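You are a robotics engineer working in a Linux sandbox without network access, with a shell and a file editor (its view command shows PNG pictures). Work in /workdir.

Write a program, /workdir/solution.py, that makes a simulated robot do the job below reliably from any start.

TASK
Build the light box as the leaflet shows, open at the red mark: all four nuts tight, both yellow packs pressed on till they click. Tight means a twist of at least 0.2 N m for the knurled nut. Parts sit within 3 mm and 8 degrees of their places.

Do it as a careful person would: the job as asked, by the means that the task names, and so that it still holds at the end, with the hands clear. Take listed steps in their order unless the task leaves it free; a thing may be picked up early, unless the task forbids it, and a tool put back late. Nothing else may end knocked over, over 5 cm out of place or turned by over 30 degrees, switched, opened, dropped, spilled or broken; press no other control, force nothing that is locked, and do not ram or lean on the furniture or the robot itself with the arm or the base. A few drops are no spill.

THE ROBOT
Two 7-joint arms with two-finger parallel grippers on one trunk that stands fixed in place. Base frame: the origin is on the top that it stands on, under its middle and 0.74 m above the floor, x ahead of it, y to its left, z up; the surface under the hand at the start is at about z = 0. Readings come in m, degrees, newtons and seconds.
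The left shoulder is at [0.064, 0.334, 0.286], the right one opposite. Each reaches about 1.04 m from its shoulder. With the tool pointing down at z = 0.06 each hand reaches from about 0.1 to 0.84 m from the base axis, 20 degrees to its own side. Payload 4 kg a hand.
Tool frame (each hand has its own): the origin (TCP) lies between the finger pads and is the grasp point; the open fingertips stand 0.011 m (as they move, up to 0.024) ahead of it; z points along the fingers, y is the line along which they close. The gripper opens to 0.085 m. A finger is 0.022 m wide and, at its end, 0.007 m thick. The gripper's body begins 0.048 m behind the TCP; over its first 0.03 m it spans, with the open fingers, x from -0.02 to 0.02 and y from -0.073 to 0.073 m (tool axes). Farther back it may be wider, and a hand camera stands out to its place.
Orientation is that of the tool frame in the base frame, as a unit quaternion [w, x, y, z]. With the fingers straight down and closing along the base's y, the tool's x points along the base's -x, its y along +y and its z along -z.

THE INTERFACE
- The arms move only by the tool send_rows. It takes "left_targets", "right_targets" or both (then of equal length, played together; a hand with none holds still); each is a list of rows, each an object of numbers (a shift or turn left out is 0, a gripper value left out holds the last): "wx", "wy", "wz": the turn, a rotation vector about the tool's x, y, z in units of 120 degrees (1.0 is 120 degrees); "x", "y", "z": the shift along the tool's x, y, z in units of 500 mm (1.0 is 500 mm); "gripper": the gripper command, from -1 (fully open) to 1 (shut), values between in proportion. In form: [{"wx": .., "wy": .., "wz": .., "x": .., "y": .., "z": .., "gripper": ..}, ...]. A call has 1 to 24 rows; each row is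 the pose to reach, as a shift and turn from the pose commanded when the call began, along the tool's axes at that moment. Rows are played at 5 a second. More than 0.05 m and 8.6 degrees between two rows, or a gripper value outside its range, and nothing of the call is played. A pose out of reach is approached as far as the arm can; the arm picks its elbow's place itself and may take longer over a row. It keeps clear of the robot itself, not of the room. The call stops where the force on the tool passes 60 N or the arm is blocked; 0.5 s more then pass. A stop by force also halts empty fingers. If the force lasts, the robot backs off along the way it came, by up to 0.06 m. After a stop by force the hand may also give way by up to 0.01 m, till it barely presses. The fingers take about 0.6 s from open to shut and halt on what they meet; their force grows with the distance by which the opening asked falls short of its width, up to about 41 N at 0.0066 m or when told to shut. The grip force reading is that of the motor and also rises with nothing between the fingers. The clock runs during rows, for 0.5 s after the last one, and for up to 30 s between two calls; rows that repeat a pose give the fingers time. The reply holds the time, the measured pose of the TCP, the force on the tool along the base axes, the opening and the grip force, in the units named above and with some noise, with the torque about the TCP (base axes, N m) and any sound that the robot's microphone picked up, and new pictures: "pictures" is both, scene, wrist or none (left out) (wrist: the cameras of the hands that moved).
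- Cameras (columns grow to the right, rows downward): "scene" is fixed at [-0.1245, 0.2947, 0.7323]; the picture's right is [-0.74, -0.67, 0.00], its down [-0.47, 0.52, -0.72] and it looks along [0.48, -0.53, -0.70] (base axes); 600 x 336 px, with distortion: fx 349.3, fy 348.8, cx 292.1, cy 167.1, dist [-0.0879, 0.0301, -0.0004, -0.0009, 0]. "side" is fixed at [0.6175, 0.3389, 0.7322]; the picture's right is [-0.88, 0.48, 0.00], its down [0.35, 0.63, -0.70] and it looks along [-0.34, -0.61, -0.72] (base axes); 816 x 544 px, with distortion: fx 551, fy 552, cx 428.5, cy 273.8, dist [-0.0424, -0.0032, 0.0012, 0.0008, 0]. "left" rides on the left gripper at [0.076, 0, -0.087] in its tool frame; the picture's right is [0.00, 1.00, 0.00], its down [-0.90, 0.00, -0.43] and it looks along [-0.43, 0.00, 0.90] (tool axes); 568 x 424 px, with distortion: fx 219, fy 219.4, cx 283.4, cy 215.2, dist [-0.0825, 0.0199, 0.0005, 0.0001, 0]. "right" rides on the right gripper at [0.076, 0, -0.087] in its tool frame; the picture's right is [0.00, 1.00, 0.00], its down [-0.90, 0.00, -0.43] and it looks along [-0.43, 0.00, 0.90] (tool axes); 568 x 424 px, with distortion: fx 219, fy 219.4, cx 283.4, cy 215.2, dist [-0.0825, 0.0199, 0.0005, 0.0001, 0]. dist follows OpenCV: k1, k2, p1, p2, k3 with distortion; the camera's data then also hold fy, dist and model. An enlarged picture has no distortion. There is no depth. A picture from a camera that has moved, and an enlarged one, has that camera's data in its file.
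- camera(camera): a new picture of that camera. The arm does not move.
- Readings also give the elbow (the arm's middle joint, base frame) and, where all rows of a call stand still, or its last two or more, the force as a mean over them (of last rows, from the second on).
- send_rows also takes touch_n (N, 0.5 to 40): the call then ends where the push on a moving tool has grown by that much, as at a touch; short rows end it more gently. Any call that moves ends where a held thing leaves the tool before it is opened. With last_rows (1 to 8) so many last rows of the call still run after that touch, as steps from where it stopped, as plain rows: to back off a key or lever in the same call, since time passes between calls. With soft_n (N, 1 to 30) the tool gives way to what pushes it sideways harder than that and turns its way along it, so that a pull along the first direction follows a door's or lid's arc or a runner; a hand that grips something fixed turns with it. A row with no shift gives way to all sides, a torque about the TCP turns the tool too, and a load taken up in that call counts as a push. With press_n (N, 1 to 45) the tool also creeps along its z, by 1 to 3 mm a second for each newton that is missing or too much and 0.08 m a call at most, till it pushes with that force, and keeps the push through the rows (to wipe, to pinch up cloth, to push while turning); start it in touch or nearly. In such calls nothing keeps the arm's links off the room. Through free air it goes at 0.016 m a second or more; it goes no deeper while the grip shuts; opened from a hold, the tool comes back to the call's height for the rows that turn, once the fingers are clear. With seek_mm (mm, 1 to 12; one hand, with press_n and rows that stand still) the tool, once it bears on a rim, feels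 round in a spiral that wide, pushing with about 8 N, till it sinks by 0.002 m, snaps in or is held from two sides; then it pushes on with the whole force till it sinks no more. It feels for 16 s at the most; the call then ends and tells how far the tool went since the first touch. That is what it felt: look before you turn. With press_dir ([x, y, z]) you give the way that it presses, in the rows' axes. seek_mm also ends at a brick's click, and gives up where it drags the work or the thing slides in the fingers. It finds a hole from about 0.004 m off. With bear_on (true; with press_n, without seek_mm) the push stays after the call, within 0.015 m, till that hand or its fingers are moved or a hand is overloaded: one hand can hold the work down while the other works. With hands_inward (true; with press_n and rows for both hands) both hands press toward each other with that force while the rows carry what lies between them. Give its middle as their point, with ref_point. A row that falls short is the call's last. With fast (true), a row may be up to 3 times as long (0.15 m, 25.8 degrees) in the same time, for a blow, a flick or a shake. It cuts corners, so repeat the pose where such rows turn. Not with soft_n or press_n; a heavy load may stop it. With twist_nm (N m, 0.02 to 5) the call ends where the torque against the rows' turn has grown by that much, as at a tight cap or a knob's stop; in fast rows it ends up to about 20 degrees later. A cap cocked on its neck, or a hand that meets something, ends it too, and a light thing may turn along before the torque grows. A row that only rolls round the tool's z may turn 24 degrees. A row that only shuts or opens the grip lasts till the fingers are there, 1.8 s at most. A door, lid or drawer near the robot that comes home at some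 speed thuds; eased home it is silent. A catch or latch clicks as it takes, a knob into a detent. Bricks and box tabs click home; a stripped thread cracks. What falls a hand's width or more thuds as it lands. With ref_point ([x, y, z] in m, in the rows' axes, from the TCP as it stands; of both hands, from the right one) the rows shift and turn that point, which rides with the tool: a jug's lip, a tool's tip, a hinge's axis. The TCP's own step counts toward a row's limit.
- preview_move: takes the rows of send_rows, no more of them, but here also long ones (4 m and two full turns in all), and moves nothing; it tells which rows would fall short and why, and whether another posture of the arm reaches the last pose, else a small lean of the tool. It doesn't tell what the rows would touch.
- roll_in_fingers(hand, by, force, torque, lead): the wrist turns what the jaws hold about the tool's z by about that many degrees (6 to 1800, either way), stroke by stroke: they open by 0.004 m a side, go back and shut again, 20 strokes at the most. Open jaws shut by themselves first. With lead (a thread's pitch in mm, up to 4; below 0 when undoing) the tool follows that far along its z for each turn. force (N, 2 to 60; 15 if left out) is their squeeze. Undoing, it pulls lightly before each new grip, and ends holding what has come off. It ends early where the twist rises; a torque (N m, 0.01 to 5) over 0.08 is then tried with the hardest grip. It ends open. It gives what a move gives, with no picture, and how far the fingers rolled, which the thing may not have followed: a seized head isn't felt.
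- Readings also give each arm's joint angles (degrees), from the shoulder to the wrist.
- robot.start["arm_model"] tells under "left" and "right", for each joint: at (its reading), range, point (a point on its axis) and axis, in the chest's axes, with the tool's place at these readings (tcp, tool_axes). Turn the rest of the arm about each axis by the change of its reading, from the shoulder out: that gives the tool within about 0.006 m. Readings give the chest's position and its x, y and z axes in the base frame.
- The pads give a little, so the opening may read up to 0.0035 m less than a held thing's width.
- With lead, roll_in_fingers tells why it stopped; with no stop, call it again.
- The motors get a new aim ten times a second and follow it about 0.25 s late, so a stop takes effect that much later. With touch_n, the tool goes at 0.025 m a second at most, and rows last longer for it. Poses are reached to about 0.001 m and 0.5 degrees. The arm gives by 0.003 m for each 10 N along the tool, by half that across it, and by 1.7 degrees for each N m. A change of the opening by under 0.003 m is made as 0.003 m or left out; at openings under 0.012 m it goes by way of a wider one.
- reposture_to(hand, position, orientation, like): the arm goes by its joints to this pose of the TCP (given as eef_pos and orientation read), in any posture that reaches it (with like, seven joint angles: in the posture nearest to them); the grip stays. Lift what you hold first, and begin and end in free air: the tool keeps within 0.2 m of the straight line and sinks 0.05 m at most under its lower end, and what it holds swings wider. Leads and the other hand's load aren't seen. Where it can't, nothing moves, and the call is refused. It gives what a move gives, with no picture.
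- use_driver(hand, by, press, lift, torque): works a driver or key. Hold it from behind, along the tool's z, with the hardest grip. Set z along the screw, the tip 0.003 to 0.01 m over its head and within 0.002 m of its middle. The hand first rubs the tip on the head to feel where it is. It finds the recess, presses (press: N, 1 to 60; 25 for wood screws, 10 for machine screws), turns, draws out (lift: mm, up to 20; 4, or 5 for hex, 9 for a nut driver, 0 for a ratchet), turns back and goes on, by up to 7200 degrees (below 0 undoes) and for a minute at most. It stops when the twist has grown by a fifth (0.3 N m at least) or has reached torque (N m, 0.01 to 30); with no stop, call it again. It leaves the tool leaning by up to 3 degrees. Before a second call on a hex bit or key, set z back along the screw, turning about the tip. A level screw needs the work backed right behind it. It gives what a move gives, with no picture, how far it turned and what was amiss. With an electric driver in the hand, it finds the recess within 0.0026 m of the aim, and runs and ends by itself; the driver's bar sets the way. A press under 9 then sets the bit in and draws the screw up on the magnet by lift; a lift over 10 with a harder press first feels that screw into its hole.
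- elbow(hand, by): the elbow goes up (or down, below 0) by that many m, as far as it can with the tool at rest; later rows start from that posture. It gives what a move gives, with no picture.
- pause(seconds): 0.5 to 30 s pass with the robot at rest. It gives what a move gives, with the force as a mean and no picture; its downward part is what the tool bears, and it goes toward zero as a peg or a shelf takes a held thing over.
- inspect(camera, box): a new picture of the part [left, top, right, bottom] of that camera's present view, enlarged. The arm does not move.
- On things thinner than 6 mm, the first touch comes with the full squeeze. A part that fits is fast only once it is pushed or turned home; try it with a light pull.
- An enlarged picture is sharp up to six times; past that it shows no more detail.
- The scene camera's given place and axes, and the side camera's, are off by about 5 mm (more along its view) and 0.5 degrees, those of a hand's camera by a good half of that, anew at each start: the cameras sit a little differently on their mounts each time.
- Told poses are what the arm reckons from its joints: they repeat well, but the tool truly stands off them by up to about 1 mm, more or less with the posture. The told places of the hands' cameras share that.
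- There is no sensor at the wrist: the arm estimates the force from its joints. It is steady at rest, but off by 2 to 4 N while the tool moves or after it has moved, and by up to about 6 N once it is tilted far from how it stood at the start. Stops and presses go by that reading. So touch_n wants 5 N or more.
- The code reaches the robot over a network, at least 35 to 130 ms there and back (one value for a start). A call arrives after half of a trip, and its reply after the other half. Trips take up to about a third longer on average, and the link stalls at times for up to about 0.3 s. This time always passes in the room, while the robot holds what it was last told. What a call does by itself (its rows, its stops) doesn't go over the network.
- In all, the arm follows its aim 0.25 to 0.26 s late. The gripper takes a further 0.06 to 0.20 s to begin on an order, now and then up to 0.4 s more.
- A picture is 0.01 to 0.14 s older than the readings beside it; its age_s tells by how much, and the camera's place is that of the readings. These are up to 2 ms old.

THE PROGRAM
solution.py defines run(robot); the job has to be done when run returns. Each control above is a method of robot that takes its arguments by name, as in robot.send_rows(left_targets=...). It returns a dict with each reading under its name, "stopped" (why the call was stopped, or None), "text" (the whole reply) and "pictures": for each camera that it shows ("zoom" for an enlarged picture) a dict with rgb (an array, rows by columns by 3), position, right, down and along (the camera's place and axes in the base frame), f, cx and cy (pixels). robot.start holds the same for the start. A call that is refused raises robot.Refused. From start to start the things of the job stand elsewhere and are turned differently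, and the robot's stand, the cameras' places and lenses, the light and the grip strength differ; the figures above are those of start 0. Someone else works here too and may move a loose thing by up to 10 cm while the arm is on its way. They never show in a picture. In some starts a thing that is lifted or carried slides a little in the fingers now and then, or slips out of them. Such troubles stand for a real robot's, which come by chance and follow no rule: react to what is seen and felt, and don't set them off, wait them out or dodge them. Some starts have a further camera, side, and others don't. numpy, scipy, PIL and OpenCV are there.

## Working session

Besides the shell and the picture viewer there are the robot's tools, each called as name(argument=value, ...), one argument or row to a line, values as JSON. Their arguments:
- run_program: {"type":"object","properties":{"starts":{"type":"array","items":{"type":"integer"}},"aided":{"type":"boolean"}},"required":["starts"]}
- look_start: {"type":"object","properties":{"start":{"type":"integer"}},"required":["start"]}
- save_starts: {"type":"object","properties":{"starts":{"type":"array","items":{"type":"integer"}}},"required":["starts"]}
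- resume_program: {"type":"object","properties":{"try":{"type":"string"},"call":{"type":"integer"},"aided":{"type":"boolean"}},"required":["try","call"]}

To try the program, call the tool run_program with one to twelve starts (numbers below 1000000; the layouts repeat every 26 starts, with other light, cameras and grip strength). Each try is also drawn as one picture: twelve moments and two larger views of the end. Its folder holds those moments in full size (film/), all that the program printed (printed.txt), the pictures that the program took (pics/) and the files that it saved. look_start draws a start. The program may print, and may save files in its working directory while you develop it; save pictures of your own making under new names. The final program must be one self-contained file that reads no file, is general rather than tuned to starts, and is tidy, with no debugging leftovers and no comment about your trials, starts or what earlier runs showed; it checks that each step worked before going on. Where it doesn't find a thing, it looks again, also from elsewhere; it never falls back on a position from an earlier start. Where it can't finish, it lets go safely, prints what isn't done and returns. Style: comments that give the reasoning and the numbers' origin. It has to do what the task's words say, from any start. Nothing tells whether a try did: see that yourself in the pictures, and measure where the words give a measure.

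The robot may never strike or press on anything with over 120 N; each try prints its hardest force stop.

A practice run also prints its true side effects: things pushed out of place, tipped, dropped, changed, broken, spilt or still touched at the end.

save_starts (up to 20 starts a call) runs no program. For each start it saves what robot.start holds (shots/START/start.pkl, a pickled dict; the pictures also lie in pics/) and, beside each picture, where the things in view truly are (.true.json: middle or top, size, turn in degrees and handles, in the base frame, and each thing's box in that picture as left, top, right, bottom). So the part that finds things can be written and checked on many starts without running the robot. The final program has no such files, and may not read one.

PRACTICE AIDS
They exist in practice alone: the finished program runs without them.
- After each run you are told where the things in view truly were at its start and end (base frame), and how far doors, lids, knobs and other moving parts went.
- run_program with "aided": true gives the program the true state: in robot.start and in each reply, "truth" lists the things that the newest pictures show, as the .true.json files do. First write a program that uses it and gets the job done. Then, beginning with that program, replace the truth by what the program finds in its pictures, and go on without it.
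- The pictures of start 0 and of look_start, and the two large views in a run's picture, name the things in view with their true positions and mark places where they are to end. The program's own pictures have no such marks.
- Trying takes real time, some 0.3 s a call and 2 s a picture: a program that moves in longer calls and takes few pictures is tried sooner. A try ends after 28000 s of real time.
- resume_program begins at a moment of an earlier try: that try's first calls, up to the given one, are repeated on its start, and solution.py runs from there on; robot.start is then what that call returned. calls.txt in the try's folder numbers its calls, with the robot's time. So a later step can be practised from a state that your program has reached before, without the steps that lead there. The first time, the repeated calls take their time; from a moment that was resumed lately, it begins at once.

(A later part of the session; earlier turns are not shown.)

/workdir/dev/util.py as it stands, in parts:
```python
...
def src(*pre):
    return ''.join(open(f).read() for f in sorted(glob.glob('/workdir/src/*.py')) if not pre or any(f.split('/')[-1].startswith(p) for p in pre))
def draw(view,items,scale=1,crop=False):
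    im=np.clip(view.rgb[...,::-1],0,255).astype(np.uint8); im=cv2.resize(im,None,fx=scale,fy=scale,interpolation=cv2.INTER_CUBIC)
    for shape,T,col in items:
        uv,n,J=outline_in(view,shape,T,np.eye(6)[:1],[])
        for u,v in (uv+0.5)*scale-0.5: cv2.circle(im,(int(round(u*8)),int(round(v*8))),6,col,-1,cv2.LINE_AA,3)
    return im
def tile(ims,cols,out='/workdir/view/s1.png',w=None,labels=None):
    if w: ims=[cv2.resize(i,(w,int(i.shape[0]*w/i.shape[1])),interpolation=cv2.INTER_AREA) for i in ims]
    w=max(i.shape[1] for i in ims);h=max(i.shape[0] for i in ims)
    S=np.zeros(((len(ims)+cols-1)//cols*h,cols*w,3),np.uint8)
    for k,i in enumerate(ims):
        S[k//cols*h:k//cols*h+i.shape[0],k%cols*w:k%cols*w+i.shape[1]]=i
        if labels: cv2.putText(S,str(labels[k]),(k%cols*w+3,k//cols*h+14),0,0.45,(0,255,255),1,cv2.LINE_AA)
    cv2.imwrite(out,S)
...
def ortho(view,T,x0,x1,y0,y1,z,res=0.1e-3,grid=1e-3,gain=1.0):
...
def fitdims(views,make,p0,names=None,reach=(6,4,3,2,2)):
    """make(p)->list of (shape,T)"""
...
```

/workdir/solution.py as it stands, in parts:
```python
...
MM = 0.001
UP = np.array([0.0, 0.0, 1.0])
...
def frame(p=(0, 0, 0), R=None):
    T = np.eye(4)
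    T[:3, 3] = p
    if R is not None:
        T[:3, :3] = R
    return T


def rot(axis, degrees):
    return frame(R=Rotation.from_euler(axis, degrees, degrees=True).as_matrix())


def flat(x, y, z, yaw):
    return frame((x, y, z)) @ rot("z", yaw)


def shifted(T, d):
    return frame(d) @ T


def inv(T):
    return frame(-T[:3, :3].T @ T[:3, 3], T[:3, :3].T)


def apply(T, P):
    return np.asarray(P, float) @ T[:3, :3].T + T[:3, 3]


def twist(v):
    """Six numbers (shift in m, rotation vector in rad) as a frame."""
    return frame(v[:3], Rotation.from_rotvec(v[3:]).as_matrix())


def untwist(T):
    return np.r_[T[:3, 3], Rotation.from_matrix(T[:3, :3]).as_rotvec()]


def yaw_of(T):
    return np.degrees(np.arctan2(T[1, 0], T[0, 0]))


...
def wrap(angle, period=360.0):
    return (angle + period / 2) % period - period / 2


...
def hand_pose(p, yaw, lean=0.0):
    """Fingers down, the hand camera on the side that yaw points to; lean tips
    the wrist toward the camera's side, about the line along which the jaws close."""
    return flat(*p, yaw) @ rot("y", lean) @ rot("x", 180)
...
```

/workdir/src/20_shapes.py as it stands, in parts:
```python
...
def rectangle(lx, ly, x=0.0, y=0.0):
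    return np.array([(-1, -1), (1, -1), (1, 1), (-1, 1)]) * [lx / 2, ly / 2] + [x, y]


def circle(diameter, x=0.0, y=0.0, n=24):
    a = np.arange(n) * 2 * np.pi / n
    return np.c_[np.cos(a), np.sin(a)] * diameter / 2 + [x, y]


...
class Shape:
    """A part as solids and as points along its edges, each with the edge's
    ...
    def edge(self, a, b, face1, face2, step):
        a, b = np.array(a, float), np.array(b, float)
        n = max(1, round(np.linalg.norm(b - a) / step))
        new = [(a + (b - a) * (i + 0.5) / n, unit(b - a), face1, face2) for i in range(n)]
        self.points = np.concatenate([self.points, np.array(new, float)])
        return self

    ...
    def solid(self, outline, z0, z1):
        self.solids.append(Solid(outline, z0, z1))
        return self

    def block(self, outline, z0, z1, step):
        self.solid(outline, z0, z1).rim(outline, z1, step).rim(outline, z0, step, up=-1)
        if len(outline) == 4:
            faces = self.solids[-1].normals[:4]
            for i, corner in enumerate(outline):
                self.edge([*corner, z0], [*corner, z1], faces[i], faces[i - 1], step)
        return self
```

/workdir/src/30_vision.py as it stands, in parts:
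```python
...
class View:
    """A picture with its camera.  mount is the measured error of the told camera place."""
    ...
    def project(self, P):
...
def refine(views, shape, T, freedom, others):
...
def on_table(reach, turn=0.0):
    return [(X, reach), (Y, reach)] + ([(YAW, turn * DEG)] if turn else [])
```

```bash
cd /workdir && cat > src/40_arm.py <<'E'


# ---------------------------------------------------------------- the arm

# From the arm model: the right shoulder, and the lengths of upper arm, forearm and wrist to TCP.
SHOULDER = np.array([0.06, -0.33, 0.286])
UPPER_ARM, FOREARM, HAND_LENGTH = 0.4208, 0.3143, 0.3095
OPEN = 0.085


def azimuth(p):
    return np.degrees(np.arctan2(p[1] - SHOULDER[1], p[0] - SHOULDER[0]))


def posture(T, side=1):
    """Joint angles for a hand pose with the elbow up, in the upright plane through
    shoulder and wrist, where it can't swing into the wall.  side is -1 for the left arm."""
    wrist = T[:3, 3] - HAND_LENGTH * T[:3, 2] - SHOULDER * [1, side, 1]
    heading, d = np.degrees(np.arctan2(wrist[1], wrist[0])), np.linalg.norm(wrist)

    def angle(p, q, opposite):
        return np.degrees(np.arccos(np.clip((p * p + q * q - opposite ** 2) / (2 * p * q), -1, 1)))

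    elbow = 180 - angle(UPPER_ARM, FOREARM, d)
    shoulder = np.degrees(np.arccos(wrist[2] / d)) - angle(UPPER_ARM, d, FOREARM)
    rest = inv(rot("z", heading) @ rot("y", shoulder + elbow)) @ T @ rot("z", 180)
    a, b, c = Rotation.from_matrix(rest[:3, :3]).as_euler("ZYZ", degrees=True)
    if abs(a) > 90:
        a, b, c = wrap(a + 180), -b, wrap(c + 180)
    return np.array([heading * side, shoulder, 0, elbow, -a * side, b, -c * side])


def links(q):
    """Elbow and hand frames of the right arm in such a posture."""
    elbow = frame(SHOULDER) @ rot("z", q[0]) @ rot("y", q[1]) @ frame(UP * UPPER_ARM)
    wrist = elbow @ rot("y", q[3]) @ frame(UP * FOREARM) @ rot("z", -q[4]) @ rot("y", q[5])
    return elbow, wrist @ frame(UP * HAND_LENGTH) @ rot("z", 180 - q[6])


def tips_ahead(opening):
    """How far the fingertips stand ahead of the TCP: 11 mm when open, 24 mm when shut, on 57 mm links."""
    return 0.011 + 0.057 * (np.sqrt(1 - (0.64 - (OPEN - opening) / 0.114) ** 2) - 0.768)


class Arm:
    """The right arm.  Rows count from the pose last commanded, which is kept as aim."""

    def __init__(self, robot):
        self.robot, self.state = robot, dict(robot.start)
        self.aim = self.pose

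    def call(self, control, **arguments):
        self.state.update(getattr(self.robot, control)(**arguments))
        return self.state["stopped"]

    @property
    def pose(self):
        w, x, y, z = self.state["right_orientation"]
        return frame(self.state["right_eef_pos"], Rotation.from_quat([x, y, z, w]).as_matrix())

    @property
    def force(self):
        return np.array(self.state["right_contact_force"])

    @property
    def opening(self):
        return self.state["right_grip_width"]

    def reposture(self, T, hand="right"):
        x, y, z, w = Rotation.from_matrix(T[:3, :3]).as_quat().tolist()
        stopped = self.call("reposture_to", hand=hand, position=T[:3, 3].tolist(), orientation=[w, x, y, z],
                            like=posture(T, 1 if hand == "right" else -1).tolist())
        if hand == "right":
            self.aim = self.pose if stopped else T
        return stopped

    def play(self, poses, **options):
        rows = [dict(zip(("x", "y", "z", "wx", "wy", "wz"),
                         (untwist(inv(self.aim) @ T) / np.repeat([0.5, 120 * DEG], 3)).tolist())) for T in poses]
        stopped = self.call("send_rows", right_targets=rows, **options)
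        self.aim = self.pose if stopped or "press_n" in options else poses[-1]
        return stopped

    def move(self, T, step=0.02, **options):
        """A straight line to T, step metres (or as many times 4 radians) a row."""
        start = self.aim
        way = untwist(inv(start) @ T)
        n = max(1, int(np.ceil(max(np.linalg.norm(way[:3]), np.linalg.norm(way[3:]) / 4) / step)))
        poses = [start @ twist(way * (i + 1) / n) for i in range(n)]
        for i in range(0, n, 24):
            stopped = self.play(poses[i:i + 24], **options)
            if stopped:
                return stopped
        return None

    def settle(self, T, lever=0.0, within=0.15 * MM):
        """Bring the reading to T.  Joint friction leaves about half a millimetre, so the
        aim is moved on by what is missing; lever is how far ahead of the TCP that matters."""
        point = [0, 0, lever]
        for _ in range(6):
            miss = apply(T, point) - apply(self.pose, point)
            if np.hypot(*miss[:2]) < within:
                break
            self.play([shifted(self.aim, np.clip(0.7 * miss * [1, 1, 0], -2 * MM, 2 * MM))])

    def grip(self, opening):
        self.call("send_rows", right_targets=[{"gripper": float(np.clip(1 - 2 * opening / OPEN, -1, 1))}])
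E
cat > src/25_parts.py <<'E'


# The parts' sizes were measured in enlarged pictures and by touch.
PLATE, ROD_TOP, POST_HEIGHT, PANEL_HEIGHT = 10 * MM, 156 * MM, 110 * MM, 108 * MM
RAIL_HEIGHT, BAR_HEIGHT, NUT_HEIGHT, PACK_HEIGHT, PUCK_HEIGHT = 8 * MM, 12 * MM, 16 * MM, 16 * MM, 24 * MM
RODS = rectangle(180 * MM, 130 * MM)


def plate_shape():
    shape = Shape().block(rectangle(0.21, 0.16), 0, PLATE, 6 * MM)
    for x, y in RODS:
        shape.solid(rectangle(8 * MM, 8 * MM, x, y), 0, ROD_TOP)
    return shape


def rod_shape():
    shape = Shape().solid(circle(6 * MM, n=8), 0, ROD_TOP).solid(rectangle(8 * MM, 8 * MM), 0, 0.118)
    return shape.rim(circle(4 * MM, n=12), ROD_TOP, MM).rim(circle(6 * MM, n=16), ROD_TOP - MM, MM)


def post_shape():
    half, groove, core = 12 * MM, 2.25 * MM, 7.5 * MM
    side = np.array([(-half, -half), (-groove, -half), (-groove, -core), (groove, -core), (groove, -half)])
    section = np.vstack([apply(rot("z", a), np.c_[side, np.zeros(5)])[:, :2] for a in (0, 90, 180, 270)])
    shape = Shape().solid(rectangle(2 * half, 2 * half), 0, POST_HEIGHT)
    shape.rim(section, POST_HEIGHT, 1.5 * MM).rim(rectangle(9 * MM, 9 * MM), POST_HEIGHT, 1.5 * MM, out=-1)
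    shape.rim(section, 0, 1.5 * MM, up=-1)
    faces = shape.solids[0].normals[:4]
    for i in range(4):
        for k, other in ((0, faces[i - 1]), (1, faces[i]), (4, faces[i])):
            shape.edge([*section[5 * i + k], 0], [*section[5 * i + k], POST_HEIGHT], faces[i], other, 6 * MM)
    return shape


def panel_shape(length):
    return Shape().block(rectangle(length, 3 * MM), 0, PANEL_HEIGHT, 1.5 * MM)


def strip_shape(length, height):
    shape = Shape().block(rectangle(length, 24 * MM), 0, height, 3 * MM)
    for x in (-1, 1):
        shape.rim(circle(8 * MM, x * (length / 2 - 12 * MM), n=16), height, MM, out=-1)
    return shape


def bar_shape():
    shape = strip_shape(204 * MM, BAR_HEIGHT)
    for x in (-1, 1):
        shape.rim(rectangle(8 * MM, 8 * MM, x * 12 * MM), BAR_HEIGHT, 2 * MM, out=0)
    return shape


def round_shape(diameter, height):
    return Shape().block(circle(diameter, n=48), 0, height, 5 * MM)


def nut_shape():
    return round_shape(26 * MM, NUT_HEIGHT).rim(circle(7.7 * MM, n=16), NUT_HEIGHT, MM, out=-1)
E
cat > dev/x3.py <<'E'
import pickle,time
from scipy.optimize import least_squares
LOG=[]
def say(*a): open('log.txt','a').write(' '.join(str(np.round(x,4)) if isinstance(x,(float,np.ndarray)) else str(x) for x in a)+'\n')
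class X3(Arm):
    mount=np.eye(4)
    def call(s,c,**k):
        r=super().call(c,**k); t=s.state
        say(c,{a:b for a,b in k.items() if a not in('right_targets','like','position','orientation')},t['clock'],t['right_eef_pos'],'F',t['right_contact_force'],'T',t['right_wrist_torque'],'w',t['right_grip_width'],t['right_grip_force'],r)
        return r
    def look(s,P=None,tag='',margin=6,box=None):
        if P is not None:
            v=View(s.robot.start['pictures']['right'],s.mount); v.told=s.pose@s.cam
            uv=v.project(P); lo,hi=uv.min(0)-margin,uv.max(0)+margin
            half=np.clip(max((hi-lo)/[568,424]),1/6,1)*np.array([284,212]); c=np.clip((lo+hi)/2,half,[568,424]-half)
            box=np.r_[c-half,c+half].round().astype(int).tolist()
        c=s.robot.inspect(camera='right',box=box)['pictures']['zoom'] if box else s.robot.camera(camera='right')['pictures']['right']
        LOG.append((tag,c,s.pose,s.opening)); return View(c,s.mount,s.pose)
def calibrate(a,T0):
    B=plate_shape(); C=np.c_[rectangle(.21,.16),[.01]*4]; vs=[];obs=[]
    x,y=T0[:2,3]
    for dy in (-135,-45,45,135):
        a.reposture(hand_pose([x,y,.21],azimuth([x,y])+dy)); v=a.look(box=[134,50,434,274],tag='cal')
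        f=fit([v],B,T0,on_table(.008,2)+[(Z,.006)])
        f2=refine([v],B,f.pose,on_table(.008,2)+[(Z,.006),(ROLL,DEG),(PITCH,DEG)],[])
        vs.append(v);obs.append(v.project(apply(f2.pose,C)))
    def res(p):
        T=T0@twist(np.r_[p[6:8],0,p[8:11]]); r=[]
        for v,o in zip(vs,obs):
            v.mount=twist(p[:6]); r.append((v.project(apply(T,C))-o).ravel())
        return np.r_[np.concatenate(r)/0.2,p[:3]/.003,p[3:6]/(.25*DEG)]
    p=least_squares(res,np.zeros(11),x_scale=1e-3).x
    a.mount=twist(p[:6]); say('cal',p); return T0@twist(np.r_[p[6:8],0,p[8:11]])
def truth(robot,name): return [flat(*t['centre'][:2],t['centre'][2]-t['size'][2]/2,t['yaw']) for t in robot.start['truth'] if t['name']==name]
def run(robot):
    a=X3(robot); a.cam=inv(a.pose)@View(robot.start['pictures']['right']).told
    try: go(robot,a)
    finally: pickle.dump((robot.start['truth'],a.mount,getattr(a,'base',None),LOG),open('log.pkl','wb'))
def go(robot,a):
    a.reposture(hand_pose([0.3,0.55,0.36],40),'left')
    B=a.base=calibrate(a,truth(robot,'light box base')[0])
    def views(T,h,r,tag,pts=((0,0),),dz=0.06,yaws=(-60,60)):
        for x,y in pts:
            p=apply(T,[x,y,h])
            for dy in yaws:
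                yaw=azimuth(p)+dy
                H=hand_pose(p+[0,0,dz],yaw)
                up=H.copy(); up[2,3]=max(H[2,3],.21)
                a.reposture(up); a.move(H,.04)
                a.look(p+r*np.array([[1,1,0],[-1,-1,0],[1,-1,0],[-1,1,0]]),tag); a.move(up,.04)
    def probe(p,yaw,tag):
        a.reposture(hand_pose([p[0],p[1],.21],yaw)); a.move(hand_pose(p+[0,0,.034],yaw),.04)
        a.move(hand_pose(p+[0,0,.015],yaw),.001,touch_n=5); a.call('pause',seconds=.5); say('PROBE',tag,a.pose[2,3],a.force)
        a.move(hand_pose([p[0],p[1],.21],yaw),.04)
    views(B,.14,.018,'rod',[RODS[0]],dz=.055)
    views(B,.01,.03,'recess',dz=.2)
    views(truth(robot,'grooved post')[0],.12-.01,.014,'post',dz=.045)
    views(truth(robot,'top rail')[0],.008,.02,'rail',[(-.065,0),(.065,0)])
    views(truth(robot,'light bar')[-1],.012,.02,'bar',[(-.09,0),(.09,0)])
    views(truth(robot,'light bar')[-1],.012,.034,'barmid')
    views(truth(robot,'diffuser panel')[0],.108,.06,'panel',dz=.06)
    views(truth(robot,'knurled nut')[-1],.016,.018,'nut')
    a.grip(0); a.look(tag='shut')
    probe(apply(B,[.05,0,.01]),yaw_of(B)+90,'plate')
    probe(apply(B,[0,0,.008]),yaw_of(B)+90,'recess')
    probe(apply(B,[.135,0,0]),yaw_of(B)+90,'table')
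    b=truth(robot,'light bar')[-1]
    probe(apply(b,[0,0,.012]),wrap(yaw_of(b),180),'bar')
    a.reposture(hand_pose([.4,-.2,.3],0))
    for w in (.024,.036,.05,.085): a.grip(w); a.look(tag='w')
E
cat > build.sh <<'E'
#!/bin/bash
# build.sh [dev files...] : src/*.py + the given files -> solution.py
cat /workdir/src/*.py "$@" > /workdir/solution.py && python -m py_compile /workdir/solution.py
E
chmod +x build.sh; ./build.sh dev/x3.py; grep -A9 "== start 9 " dev/layouts.txt;  python - <<'E'
exec(open('/workdir/dev/util.py').read()); exec(src())
T=hand_pose([.3,.1,.2],70,20); q=posture(T); print(q, np.abs(links(q)[1]-T).max(), tips_ahead(0),tips_ahead(.024),tips_ahead(.085))
E
```

```text
== start 9 L [0.5424, 0.0304, 0.3265] R [0.3173, -0.3332, 0.3] chest [-0.0, 0.0001, 0.2859] ['scene', 'right', 'left', 'side']
   backdrop panel 0.456,0.217,0.059 y-100 [0.164, 0.003, 0.108]
   diffuser panel 0.378,0.231,0.059 y-100 | 0.417,0.224,0.059 y-100 [0.114, 0.003, 0.108]
   grooved post 0.407,-0.188,0.065 y-86 | 0.413,-0.258,0.065 y-86 | 0.471,-0.183,0.065 y-86 | 0.476,-0.253,0.065 y-86 [0.024, 0.024, 0.11]
   knurled nut 0.077,-0.117,0.008 y176 | 0.190,-0.179,0.008 y-151 | 0.271,-0.219,0.008 y-174 [0.027, 0.026, 0.016]
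   light bar 0.238,-0.005,0.020 y-94 | 0.292,-0.008,0.020 y-94 [0.204, 0.024, 0.016]
   light box base 0.415,-0.042,0.078 y-90 [0.21, 0.16, 0.156]
   sample puck 0.507,-0.387,0.012 y-165 [0.05, 0.05, 0.024]
   top rail 0.190,0.212,0.016 y-92 | 0.246,0.210,0.016 y-92 [0.154, 0.024, 0.008]
== start 10 L [0.5432, -0.0161, 0.3154] R [0.3955, -0.3715, 0.3502] chest [-0.0, 0.0001, 0.2859] ['scene', 'right', 'left', 'side']
[62.45 44.9   0.   62.36  2.58 92.58  7.22] 1.1102230246251565e-16 0.02390521029053632 0.023909444339795027 0.011021369784040686
```

run_program(
  starts=[9],
  aided=true,
)

```text
start 9: the program crashed; ended at 97 s after 38 calls; force stops 0; side effects: none; picture: runs/009_start9/film.png
truly, at the start (base frame, m): light box base middle [0.415, -0.042, 0.078], turned -90.0 degrees; grooved post middle [0.471, -0.183, 0.065], turned -86.0 degrees; grooved post middle [0.476, -0.253, 0.065], turned -86.0 degrees; grooved post middle [0.407, -0.188, 0.065], turned -86.0 degrees; grooved post middle [0.413, -0.258, 0.065], turned -86.0 degrees; diffuser panel middle [0.378, 0.231, 0.059], turned -100.0 degrees; diffuser panel middle [0.417, 0.224, 0.059], turned -100.0 degrees; backdrop panel middle [0.456, 0.217, 0.059], turned -100.0 degrees; sample puck middle [0.507, -0.387, 0.012], turned -165.0 degrees; top rail middle [0.19, 0.212, 0.016], turned -92.0 degrees; light bar middle [0.238, -0.005, 0.02], turned -94.0 degrees; top rail middle [0.246, 0.21, 0.016], turned -92.0 degrees; light bar middle [0.292, -0.008, 0.02], turned -94.0 degrees; knurled nut middle [0.19, -0.179, 0.008], turned -151.0 degrees; knurled nut middle [0.077, -0.117, 0.008], turned 176.0 degrees; knurled nut middle [0.271, -0.219, 0.008], turned -174.0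 degrees
truly, at the end (base frame, m): light box base middle [0.415, -0.042, 0.078], turned -90.0 degrees; grooved post middle [0.471, -0.183, 0.065], turned -86.0 degrees; grooved post middle [0.476, -0.253, 0.065], turned -86.0 degrees; grooved post middle [0.407, -0.188, 0.065], turned -86.0 degrees; grooved post middle [0.413, -0.258, 0.065], turned -86.0 degrees; diffuser panel middle [0.378, 0.231, 0.059], turned -100.0 degrees; diffuser panel middle [0.417, 0.224, 0.059], turned -100.0 degrees; backdrop panel middle [0.456, 0.217, 0.059], turned -100.0 degrees; sample puck middle [0.507, -0.387, 0.012], turned -165.0 degrees; top rail middle [0.19, 0.212, 0.016], turned -92.0 degrees; light bar middle [0.238, -0.005, 0.02], turned -94.0 degrees; top rail middle [0.246, 0.21, 0.016], turned -92.0 degrees; light bar middle [0.292, -0.008, 0.02], turned -94.0 degrees; knurled nut middle [0.19, -0.179, 0.008], turned -151.0 degrees; knurled nut middle [0.077, -0.117, 0.008], turned 176.0 degrees; knurled nut middle [0.271, -0.219, 0.008], turned -174.0 degrees
Traceback (most recent call last):
  File "solution.py", line 519, in run
    try: go(robot,a)
         ~~^^^^^^^^^
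  File "solution.py", line 540, in go
    views(truth(robot,'top rail')[0],.008,.02,'rail',[(-.065,0),(.065,0)])
    ~~~~~^^^^^^^^^^^^^^^^^^^^^^^^^^^^^^^^^^^^^^^^^^^^^^^^^^^^^^^^^^^^^^^^^
  File "solution.py", line 531, in views
    a.reposture(up); a.move(H,.04)
    ~~~~~~~~~~~^^^^
  File "solution.py", line 446, in reposture
    stopped = self.call("reposture_to", hand=hand, position=T[:3, 3].tolist(), orientation=[w, x, y, z],
  File "solution.py", line 490, in call
    r=super().call(c,**k); t=s.state
  File "solution.py", line 428, in call
    self.state.update(getattr(self.robot, control)(**arguments))
                      ~~~~~~~~~~~~~~~~~~~~~~~~~~~~^^^^^^^^^^^^^
Refused: it found no way there; nothing moved
```

View /workdir/runs/009_start9/film.png

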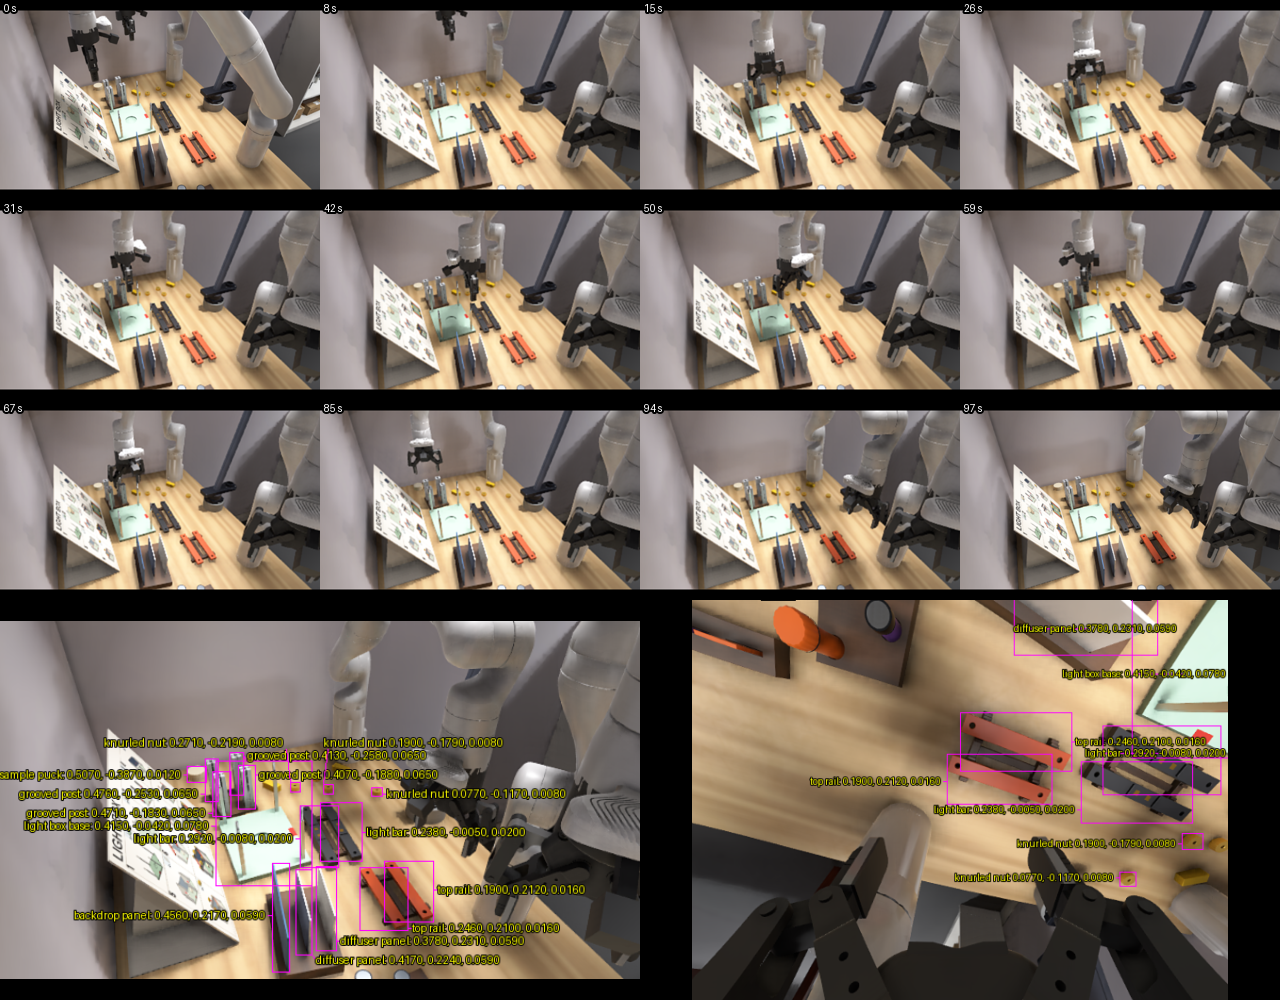

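```bash
cd /workdir && sed -i "s/'rail',\[(-.065,0),(.065,0)\])/'rail',[(-.065,0),(.065,0)],yaws=(-20,-120))/" dev/x3.py && ./build.sh dev/x3.py
```

```text
(no output)
```

run_program(
  starts=[9],
  aided=true,
)

```text
start 9: the program ran to its end; ended at 271 s after 120 calls; force stops 1, the hardest at 92 N; side effects: none; picture: runs/010_start9/film.png
truly, at the start (base frame, m): light box base middle [0.415, -0.042, 0.078], turned -90.0 degrees; grooved post middle [0.471, -0.183, 0.065], turned -86.0 degrees; grooved post middle [0.476, -0.253, 0.065], turned -86.0 degrees; grooved post middle [0.407, -0.188, 0.065], turned -86.0 degrees; grooved post middle [0.413, -0.258, 0.065], turned -86.0 degrees; diffuser panel middle [0.378, 0.231, 0.059], turned -100.0 degrees; diffuser panel middle [0.417, 0.224, 0.059], turned -100.0 degrees; backdrop panel middle [0.456, 0.217, 0.059], turned -100.0 degrees; sample puck middle [0.507, -0.387, 0.012], turned -165.0 degrees; top rail middle [0.19, 0.212, 0.016], turned -92.0 degrees; light bar middle [0.238, -0.005, 0.02], turned -94.0 degrees; top rail middle [0.246, 0.21, 0.016], turned -92.0 degrees; light bar middle [0.292, -0.008, 0.02], turned -94.0 degrees; knurled nut middle [0.19, -0.179, 0.008], turned -151.0 degrees; knurled nut middle [0.077, -0.117, 0.008], turned 176.0 degrees; knurled nut middle [0.271, -0.219, 0.008], turned -174.0 degrees
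truly, at the end (base frame, m): light box base middle [0.415, -0.042, 0.078], turned -90.0 degrees; grooved post middle [0.471, -0.183, 0.065], turned -86.0 degrees; grooved post middle [0.476, -0.253, 0.065], turned -86.0 degrees; grooved post middle [0.407, -0.188, 0.065], turned -87.0 degrees; grooved post middle [0.413, -0.258, 0.065], turned -86.0 degrees; diffuser panel middle [0.378, 0.231, 0.059], turned -100.0 degrees; diffuser panel middle [0.417, 0.224, 0.059], turned -100.0 degrees; backdrop panel middle [0.456, 0.217, 0.059], turned -100.0 degrees; sample puck middle [0.507, -0.387, 0.012], turned -165.0 degrees; top rail middle [0.19, 0.212, 0.016], turned -92.0 degrees; light bar middle [0.238, -0.005, 0.02], turned -94.0 degrees; top rail middle [0.246, 0.21, 0.016], turned -92.0 degrees; light bar middle [0.292, -0.008, 0.02], turned -94.0 degrees; knurled nut middle [0.19, -0.179, 0.008], turned -151.0 degrees; knurled nut middle [0.077, -0.117, 0.008], turned 176.0 degrees; knurled nut middle [0.271, -0.219, 0.008], turned -174.0 degrees
```

```bash
cd /workdir && grep -n -B3 PROBE runs/010_start9/log.txt | cut -c1-220; grep -v "None$" runs/010_start9/log.txt | grep -v PROBE| cut -c1-250; grep ^cal runs/010_start9/log.txt; cat > /tmp/a.py <<'E'
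exec(open('/workdir/dev/util.py').read())
t,m,B,L=pickle.load(open('runs/010_start9/log.pkl','rb'))
tile([l[1]['rgb'][...,::-1] for l in L[4:]],6,w=280,labels=[f'{i+4} {l[0]}' for i,l in enumerate(L[4:])])
E
python /tmp/a.py
```

```text
70-send_rows {} 229.0 [0.4151, -0.0915, 0.0433] F [-0.9, 1.6, -1.2] T [-0.29, -0.16, 0.01] w 0.0 33.4 None
71-send_rows {'touch_n': 5} 231.6 [0.4153, -0.0915, 0.0379] F [0.7, 1.4, -0.4] T [-0.21, 0.04, -0.02] w 0.0 33.6 stopped in row 10 (right hand): the force on the tool changed by as much as was asked; the commanded pose n
72-pause {'seconds': 0.5} 232.7 [0.4153, -0.0914, 0.0379] F [0.5, 1.3, -0.6] T [-0.2, 0.04, -0.02] w 0.0 33.4 None
73:PROBE plate 0.0379 [ 0.5  1.3 -0.6]
--
76-send_rows {} 237.2 [0.4158, -0.0413, 0.0418] F [0.6, 0.6, -0.4] T [-0.31, 0.0, 0.04] w 0.0 33.7 None
77-send_rows {'touch_n': 5} 240.6 [0.4153, -0.0418, 0.032] F [-0.1, 2.9, -0.1] T [-0.46, 0.08, 0.08] w 0.0 34.1 stopped in row 14 (right hand): the force on the tool changed by as much as was asked; the commanded pose no
78-pause {'seconds': 0.5} 241.7 [0.4153, -0.0418, 0.032] F [0.0, 3.2, -0.4] T [-0.46, 0.08, 0.1] w 0.0 33.3 None
79:PROBE recess 0.032 [ 0.   3.2 -0.4]
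--
82-send_rows {} 247.1 [0.4238, -0.1728, 0.1443] F [1.2, 1.1, 4.1] T [-0.41, 0.25, 0.12] w 0.0 33.7 stopped in row 4 (right hand): the force on the tool passed its limit at 92 N (the readings are from after the stop); the
83-send_rows {'touch_n': 5} 248.7 [0.4243, -0.1727, 0.1443] F [2.1, 1.4, 1.8] T [-0.52, 0.3, -0.14] w 0.0 33.9 stopped in row 5 (right hand): the force on the tool changed by as much as was asked; the commanded pose now 
84-pause {'seconds': 0.5} 249.8 [0.423, -0.173, 0.1445] F [0.9, 2.2, -0.6] T [-0.61, 0.07, -0.17] w 0.0 33.6 None
85:PROBE table 0.1445 [ 0.9  2.2 -0.6]
--
88-send_rows {} 256.4 [0.2921, -0.0085, 0.0572] F [0.6, 1.0, -0.3] T [-0.25, 0.17, 0.02] w 0.0 33.5 None
89-send_rows {'touch_n': 5} 259.9 [0.2924, -0.0082, 0.0478] F [0.9, 1.2, 0.2] T [-0.29, 0.25, 0.13] w 0.0 33.7 stopped in row 14 (right hand): the force on the tool changed by as much as was asked; the commanded pose now
90-pause {'seconds': 0.5} 261.0 [0.2924, -0.0082, 0.0478] F [0.9, 1.0, -0.2] T [-0.31, 0.24, 0.14] w 0.0 33.3 None
91:PROBE bar 0.0478 [ 0.9  1.  -0.2]
cal [-0.0001 -0.002   0.0013 -0.0028  0.0054  0.0027 -0.0003 -0.     -0.001
 -0.0004 -0.003 ]
send_rows {'touch_n': 5} 231.6 [0.4153, -0.0915, 0.0379] F [0.7, 1.4, -0.4] T [-0.21, 0.04, -0.02] w 0.0 33.6 stopped in row 10 (right hand): the force on the tool changed by as much as was asked; the commanded pose now lies on the row's line, as far
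send_rows {'touch_n': 5} 240.6 [0.4153, -0.0418, 0.032] F [-0.1, 2.9, -0.1] T [-0.46, 0.08, 0.08] w 0.0 34.1 stopped in row 14 (right hand): the force on the tool changed by as much as was asked; the commanded pose now lies on the row's line, as far 
send_rows {} 247.1 [0.4238, -0.1728, 0.1443] F [1.2, 1.1, 4.1] T [-0.41, 0.25, 0.12] w 0.0 33.7 stopped in row 4 (right hand): the force on the tool passed its limit at 92 N (the readings are from after the stop); the commanded pose is now the measur
send_rows {'touch_n': 5} 248.7 [0.4243, -0.1727, 0.1443] F [2.1, 1.4, 1.8] T [-0.52, 0.3, -0.14] w 0.0 33.9 stopped in row 5 (right hand): the force on the tool changed by as much as was asked; the commanded pose now lies on the row's line, as far al
send_rows {'touch_n': 5} 259.9 [0.2924, -0.0082, 0.0478] F [0.9, 1.2, 0.2] T [-0.29, 0.25, 0.13] w 0.0 33.7 stopped in row 14 (right hand): the force on the tool changed by as much as was asked; the commanded pose now lies on the row's line, as far a
cal [-0.0001 -0.002   0.0013 -0.0028  0.0054  0.0027 -0.0003 -0.     -0.001
```

View /workdir/view/s1.png

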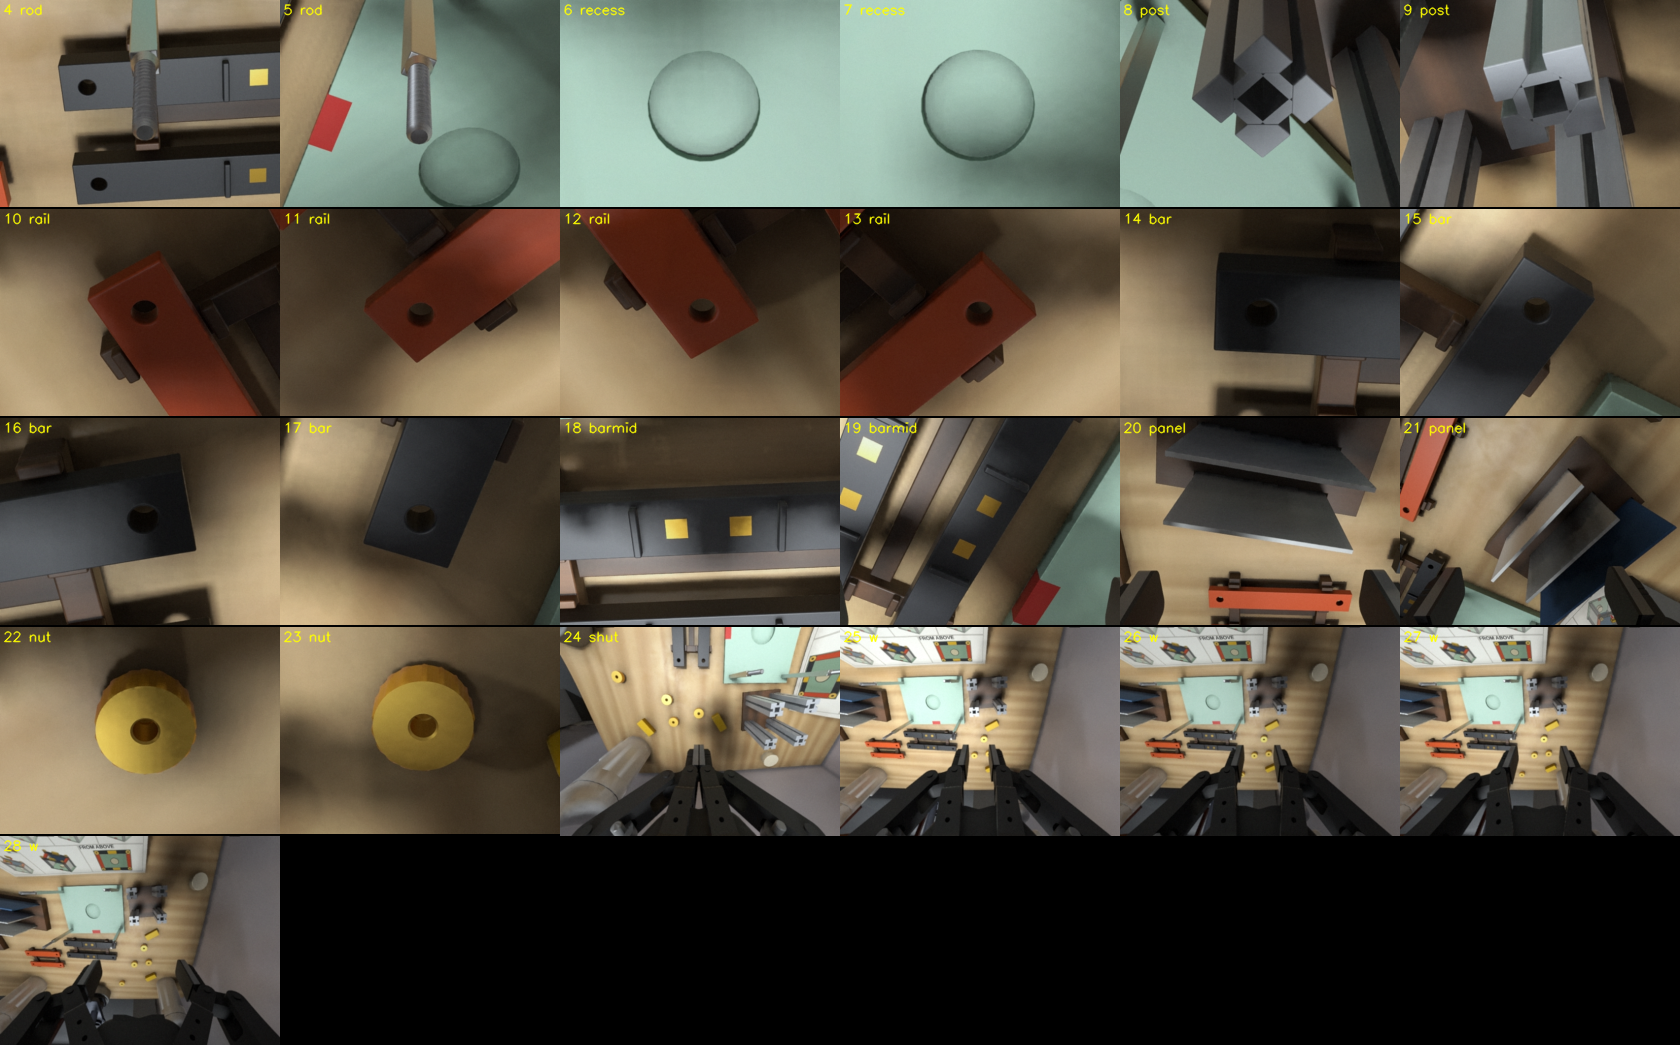

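```bash
cd /workdir && sed -i 's/PLATE, ROD_TOP, POST_HEIGHT, PANEL_HEIGHT = 10 \* MM/PLATE, ROD_TOP, POST_HEIGHT, PANEL_HEIGHT = 14 * MM/' src/25_parts.py && cat > dev/t_dims2.py <<'E'
exec(open('/workdir/dev/util.py').read()); exec(src())
from scipy.optimize import least_squares
t,m,B0,L=pickle.load(open('runs/010_start9/log.pkl','rb'))
def truth(name): return [flat(*x['centre'][:2],x['centre'][2]-x['size'][2]/2,x['yaw']) for x in t if x['name']==name]
T0=truth('light box base')[0]
B=plate_shape(); C=np.c_[rectangle(.21,.16),[PLATE]*4]; vs=[View(l[1]) for l in L[:4]];obs=[]
for v in vs:
    f=fit([v],B,T0,on_table(.008,2)+[(Z,.006)])
    f2=refine([v],B,f.pose,on_table(.008,2)+[(Z,.006),(ROLL,DEG),(PITCH,DEG)],[]); obs.append(v.project(apply(f2.pose,C))); print(f2.quality)
def res(p):
    T=T0@twist(np.r_[p[6:8],0,p[8:11]]); r=[]
    for v,o in zip(vs,obs):
        v.mount=twist(p[:6]); r.append((v.project(apply(T,C))-o).ravel())
    return np.r_[np.concatenate(r)/0.2,p[:3]/.003,p[3:6]/(.25*DEG)]
p=least_squares(res,np.zeros(11),x_scale=1e-3).x; print(p*1e3)
m=twist(p[:6]); Bp=T0@twist(np.r_[p[6:8],0,p[8:11]])
V=lambda tag:[View(l[1],m) for l in L if l[0]==tag]
M=1e-3
def pose(T,p): return T@flat(p[0]*M,p[1]*M,0,p[2])
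fitdims(V('cal'),lambda p:[(Shape().block(rectangle(p[3]*M,p[4]*M),p[5]*M,PLATE,.004),pose(Bp,p))],[0,0,0,210,160,0],'x y yaw L W z0')
fitdims(V('recess'),lambda p:[(Shape().rim(circle(p[2]*M,n=48),p[3]*M,.003,out=-1),Bp@frame([p[0]*M,p[1]*M,0]))],[0,0,52,14],'x y d z')
def post(p):
    half,groove,core=p[3]*M/2,p[4]*M/2,p[5]*M/2
    side = np.array([(-half, -half), (-groove, -half), (-groove, -core), (groove, -core), (groove, -half)])
    section = np.vstack([apply(rot("z", a), np.c_[side, np.zeros(5)])[:, :2] for a in (0, 90, 180, 270)])
    return [(Shape().rim(section,p[7]*M,.001).rim(rectangle(p[6]*M,p[6]*M),p[7]*M,.001,out=-1),pose(T,p))]
T=fit(V('post'),post_shape(),truth('grooved post')[0],on_table(.004,3)).pose
pp=fitdims(V('post'),post,[0,0,0,24,4.5,15,9,110],'x y yaw w groove core bore h')
ims=[draw(v,[(s,S,(0,0,255)) for s,S in post(pp)]) for v in V('post')]
def strip(p):
    s=Shape().block(rectangle(p[3]*M,p[4]*M),p[8]*M,p[5]*M,.002)
    s.points=s.points
    for x in(-1,1): s.rim(circle(p[6]*M,x*p[7]*M,n=24),p[5]*M,.002,out=-1)
    return [(s,pose(T,p))]
def fixn(make,p0):
    return make
import builtins
_r=Shape.edge
def edge(self,a,b,f1,f2,step):
    L_=np.linalg.norm(np.array(b)-a); n=1 if L_<.0028 else 4 if L_<.017 else 12 if L_<.04 else 60
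    return _r(self,a,b,f1,f2,L_/n)
Shape.edge=edge
T=fit(V('rail'),strip_shape(.154,.008),truth('top rail')[0],on_table(.004,2)).pose
pp=fitdims(V('rail'),strip,[0,0,0,154,24,8,8,65,0],'x y yaw L W h d at z0',reach=(10,6,4,3,2))
ims+=[draw(v,[(s,S,(0,255,255)) for s,S in strip(pp)]) for v in V('rail')[:1]]
T=fit(V('bar'),strip_shape(.204,.012),truth('light bar')[-1],on_table(.004,2)).pose
pp=fitdims(V('bar'),strip,[0,0,0,204,24,12,8,90,0],'x y yaw L W h d at z0',reach=(10,6,4,3,2))
ims+=[draw(v,[(s,S,(0,255,255)) for s,S in strip(pp)]) for v in V('bar')[:1]]
ims+=[ortho(V('barmid')[0],pose(T,pp),-.035,.035,-.016,.016,.016,res=.125e-3,gain=2)]
T=fit(V('nut'),nut_shape(),truth('knurled nut')[-1],on_table(.004)).pose
def nut(p): return [(Shape().rim(circle(p[2]*M,n=48),p[3]*M,.002).rim(circle(p[4]*M,n=24),p[3]*M,.002,out=-1),T@frame([p[0]*M,p[1]*M,0]))]
fitdims(V('nut'),nut,[0,0,26,16,7.7],'x y d h hole')
T=Bp@frame([*RODS[0],0]); T=fit(V('rod'),rod_shape(),T,on_table(.003)).pose; print('rod',untwist(inv(Bp)@T)*1e3)
ims+=[draw(v,[(rod_shape(),T,(0,0,255))],2)[200:624,300:868] for v in V('rod')[1:]]
tile(ims,3)
E
python dev/t_dims2.py
```

```text
1.0
0.9827586206896551
1.0
1.0
[-0.12 -0.31 -2.28 -2.91  5.4   2.69 -0.26 -0.03 -1.02 -0.44 -2.97]Traceback (most recent call last):
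  File "/workdir/dev/t_dims2.py", line 20, in <module>
    fitdims(V('cal'),lambda p:[(Shape().block(rectangle(p[3]*M,p[4]*M),p[5]*M,PLATE,.004),pose(Bp,p))],[0,0,0,210,160,0],'x y yaw L W z0')
    ~~~~~~~^^^^^^^^^^^^^^^^^^^^^^^^^^^^^^^^^^^^^^^^^^^^^^^^^^^^^^^^^^^^^^^^^^^^^^^^^^^^^^^^^^^^^^^^^^^^^^^^^^^^^^^^^^^^^^^^^^^^^^^^^^^^^^^
  File "<string>", line 49, in fitdims
IndexError: boolean index did not match indexed array along axis 0; size of axis is 388 but size of corresponding boolean axis is 384
```

View /workdir/view/s1.png

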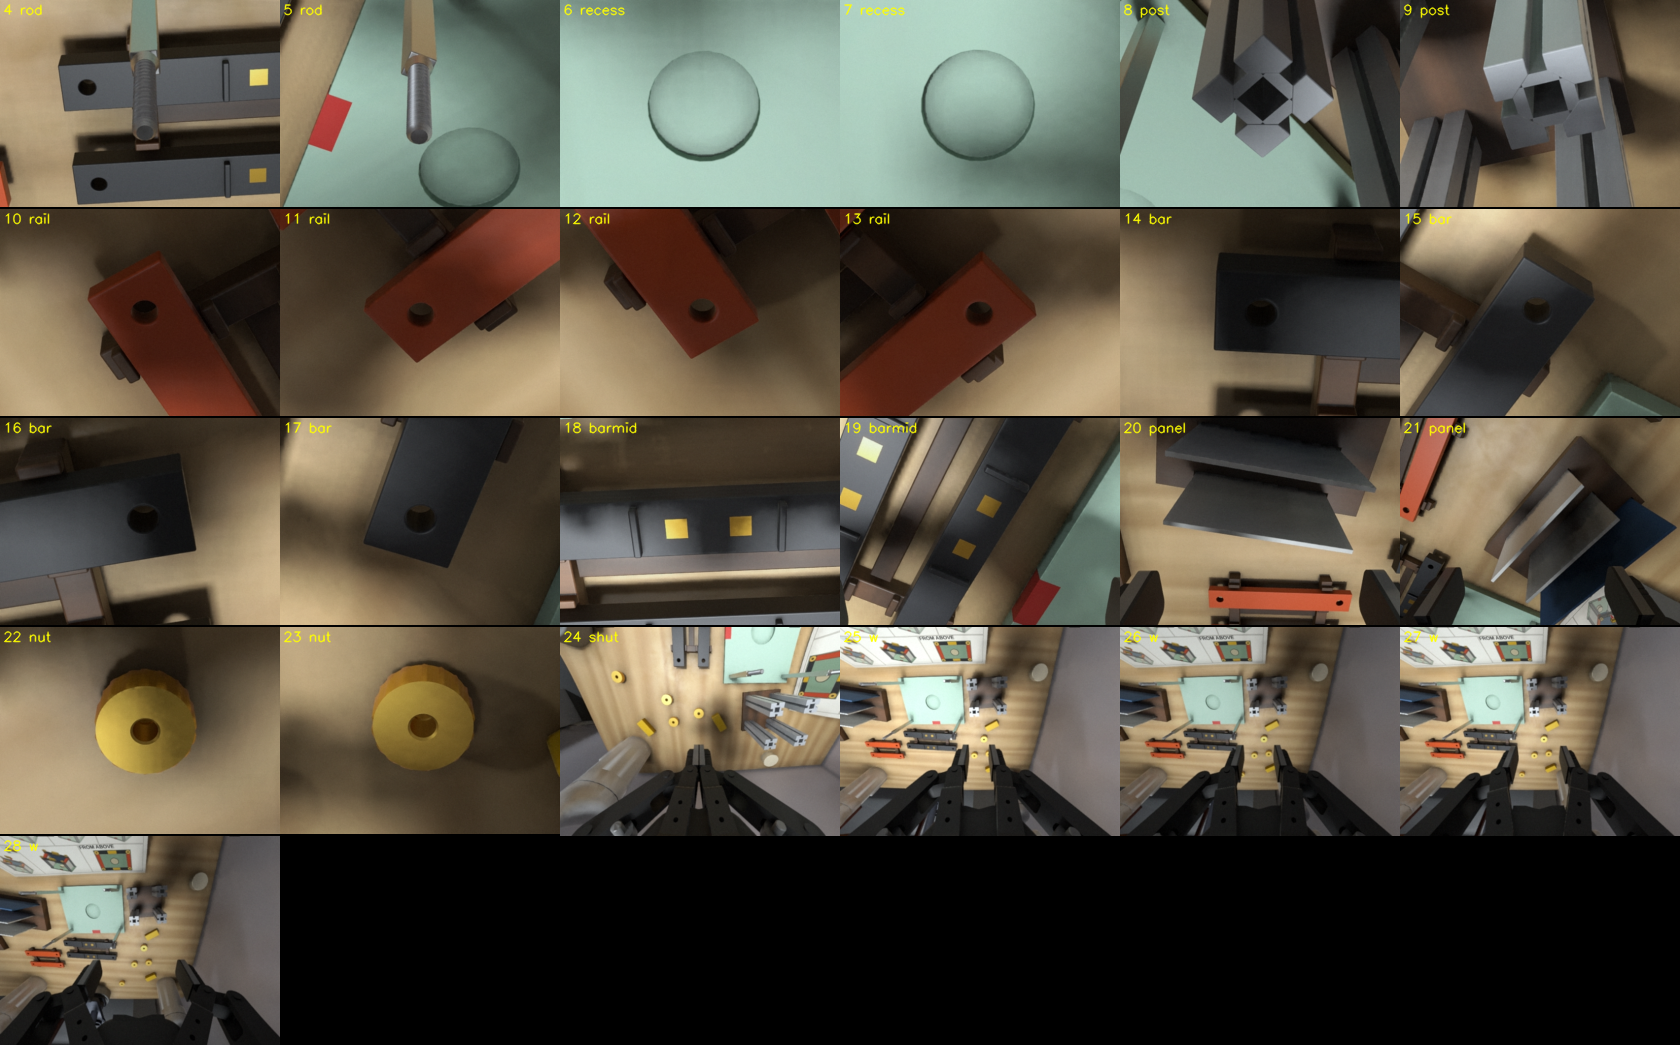

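```bash
cd /workdir && python - <<'E'
s=open('dev/t_dims2.py').read()
a=s.index('import builtins'); b=s.index('T=fit(V(\'rail\')')
blk=s[a:b]; s=s[:a]+s[b:]
s=s.replace("M=1e-3\n","M=1e-3\n"+blk.replace('L_<.0028','L_<.0036'))
open('dev/t_dims2.py','w').write(s)
E
python dev/t_dims2.py
```

```text
1.0
0.9827586206896551
1.0
1.0
[-0.12 -0.31 -2.28 -2.91  5.4   2.69 -0.26 -0.03 -1.02 -0.44 -2.97]
{'x': -0.0, 'y': -0.0, 'yaw': -0.0, 'L': 209.84, 'W': 160.17, 'z0': 0.0} n 928 med 0.13
{'x': -0.02, 'y': -0.1, 'd': 51.42, 'z': 14.85} n 92 med 0.39
{'x': 0.02, 'y': -0.04, 'yaw': -0.42, 'w': 24.08, 'groove': 4.54, 'core': 15.19, 'bore': 8.72, 'h': 109.96} n 124 med 0.25
{'x': 0.26, 'y': 0.37, 'yaw': 0.07, 'L': 153.36, 'W': 23.71, 'h': 9.34, 'd': 7.94, 'at': 65.01, 'z0': 0.98} n 389 med 0.46
{'x': -0.06, 'y': -0.14, 'yaw': -0.0, 'L': 204.14, 'W': 23.85, 'h': 12.68, 'd': 8.23, 'at': 89.78, 'z0': 1.25} n 281 med 0.35
{'x': -0.09, 'y': 0.22, 'd': 26.16, 'h': 16.65, 'hole': 7.98} n 111 med 0.14
rod [-89.7  -64.55  -0.     0.     0.     0.  ]
```

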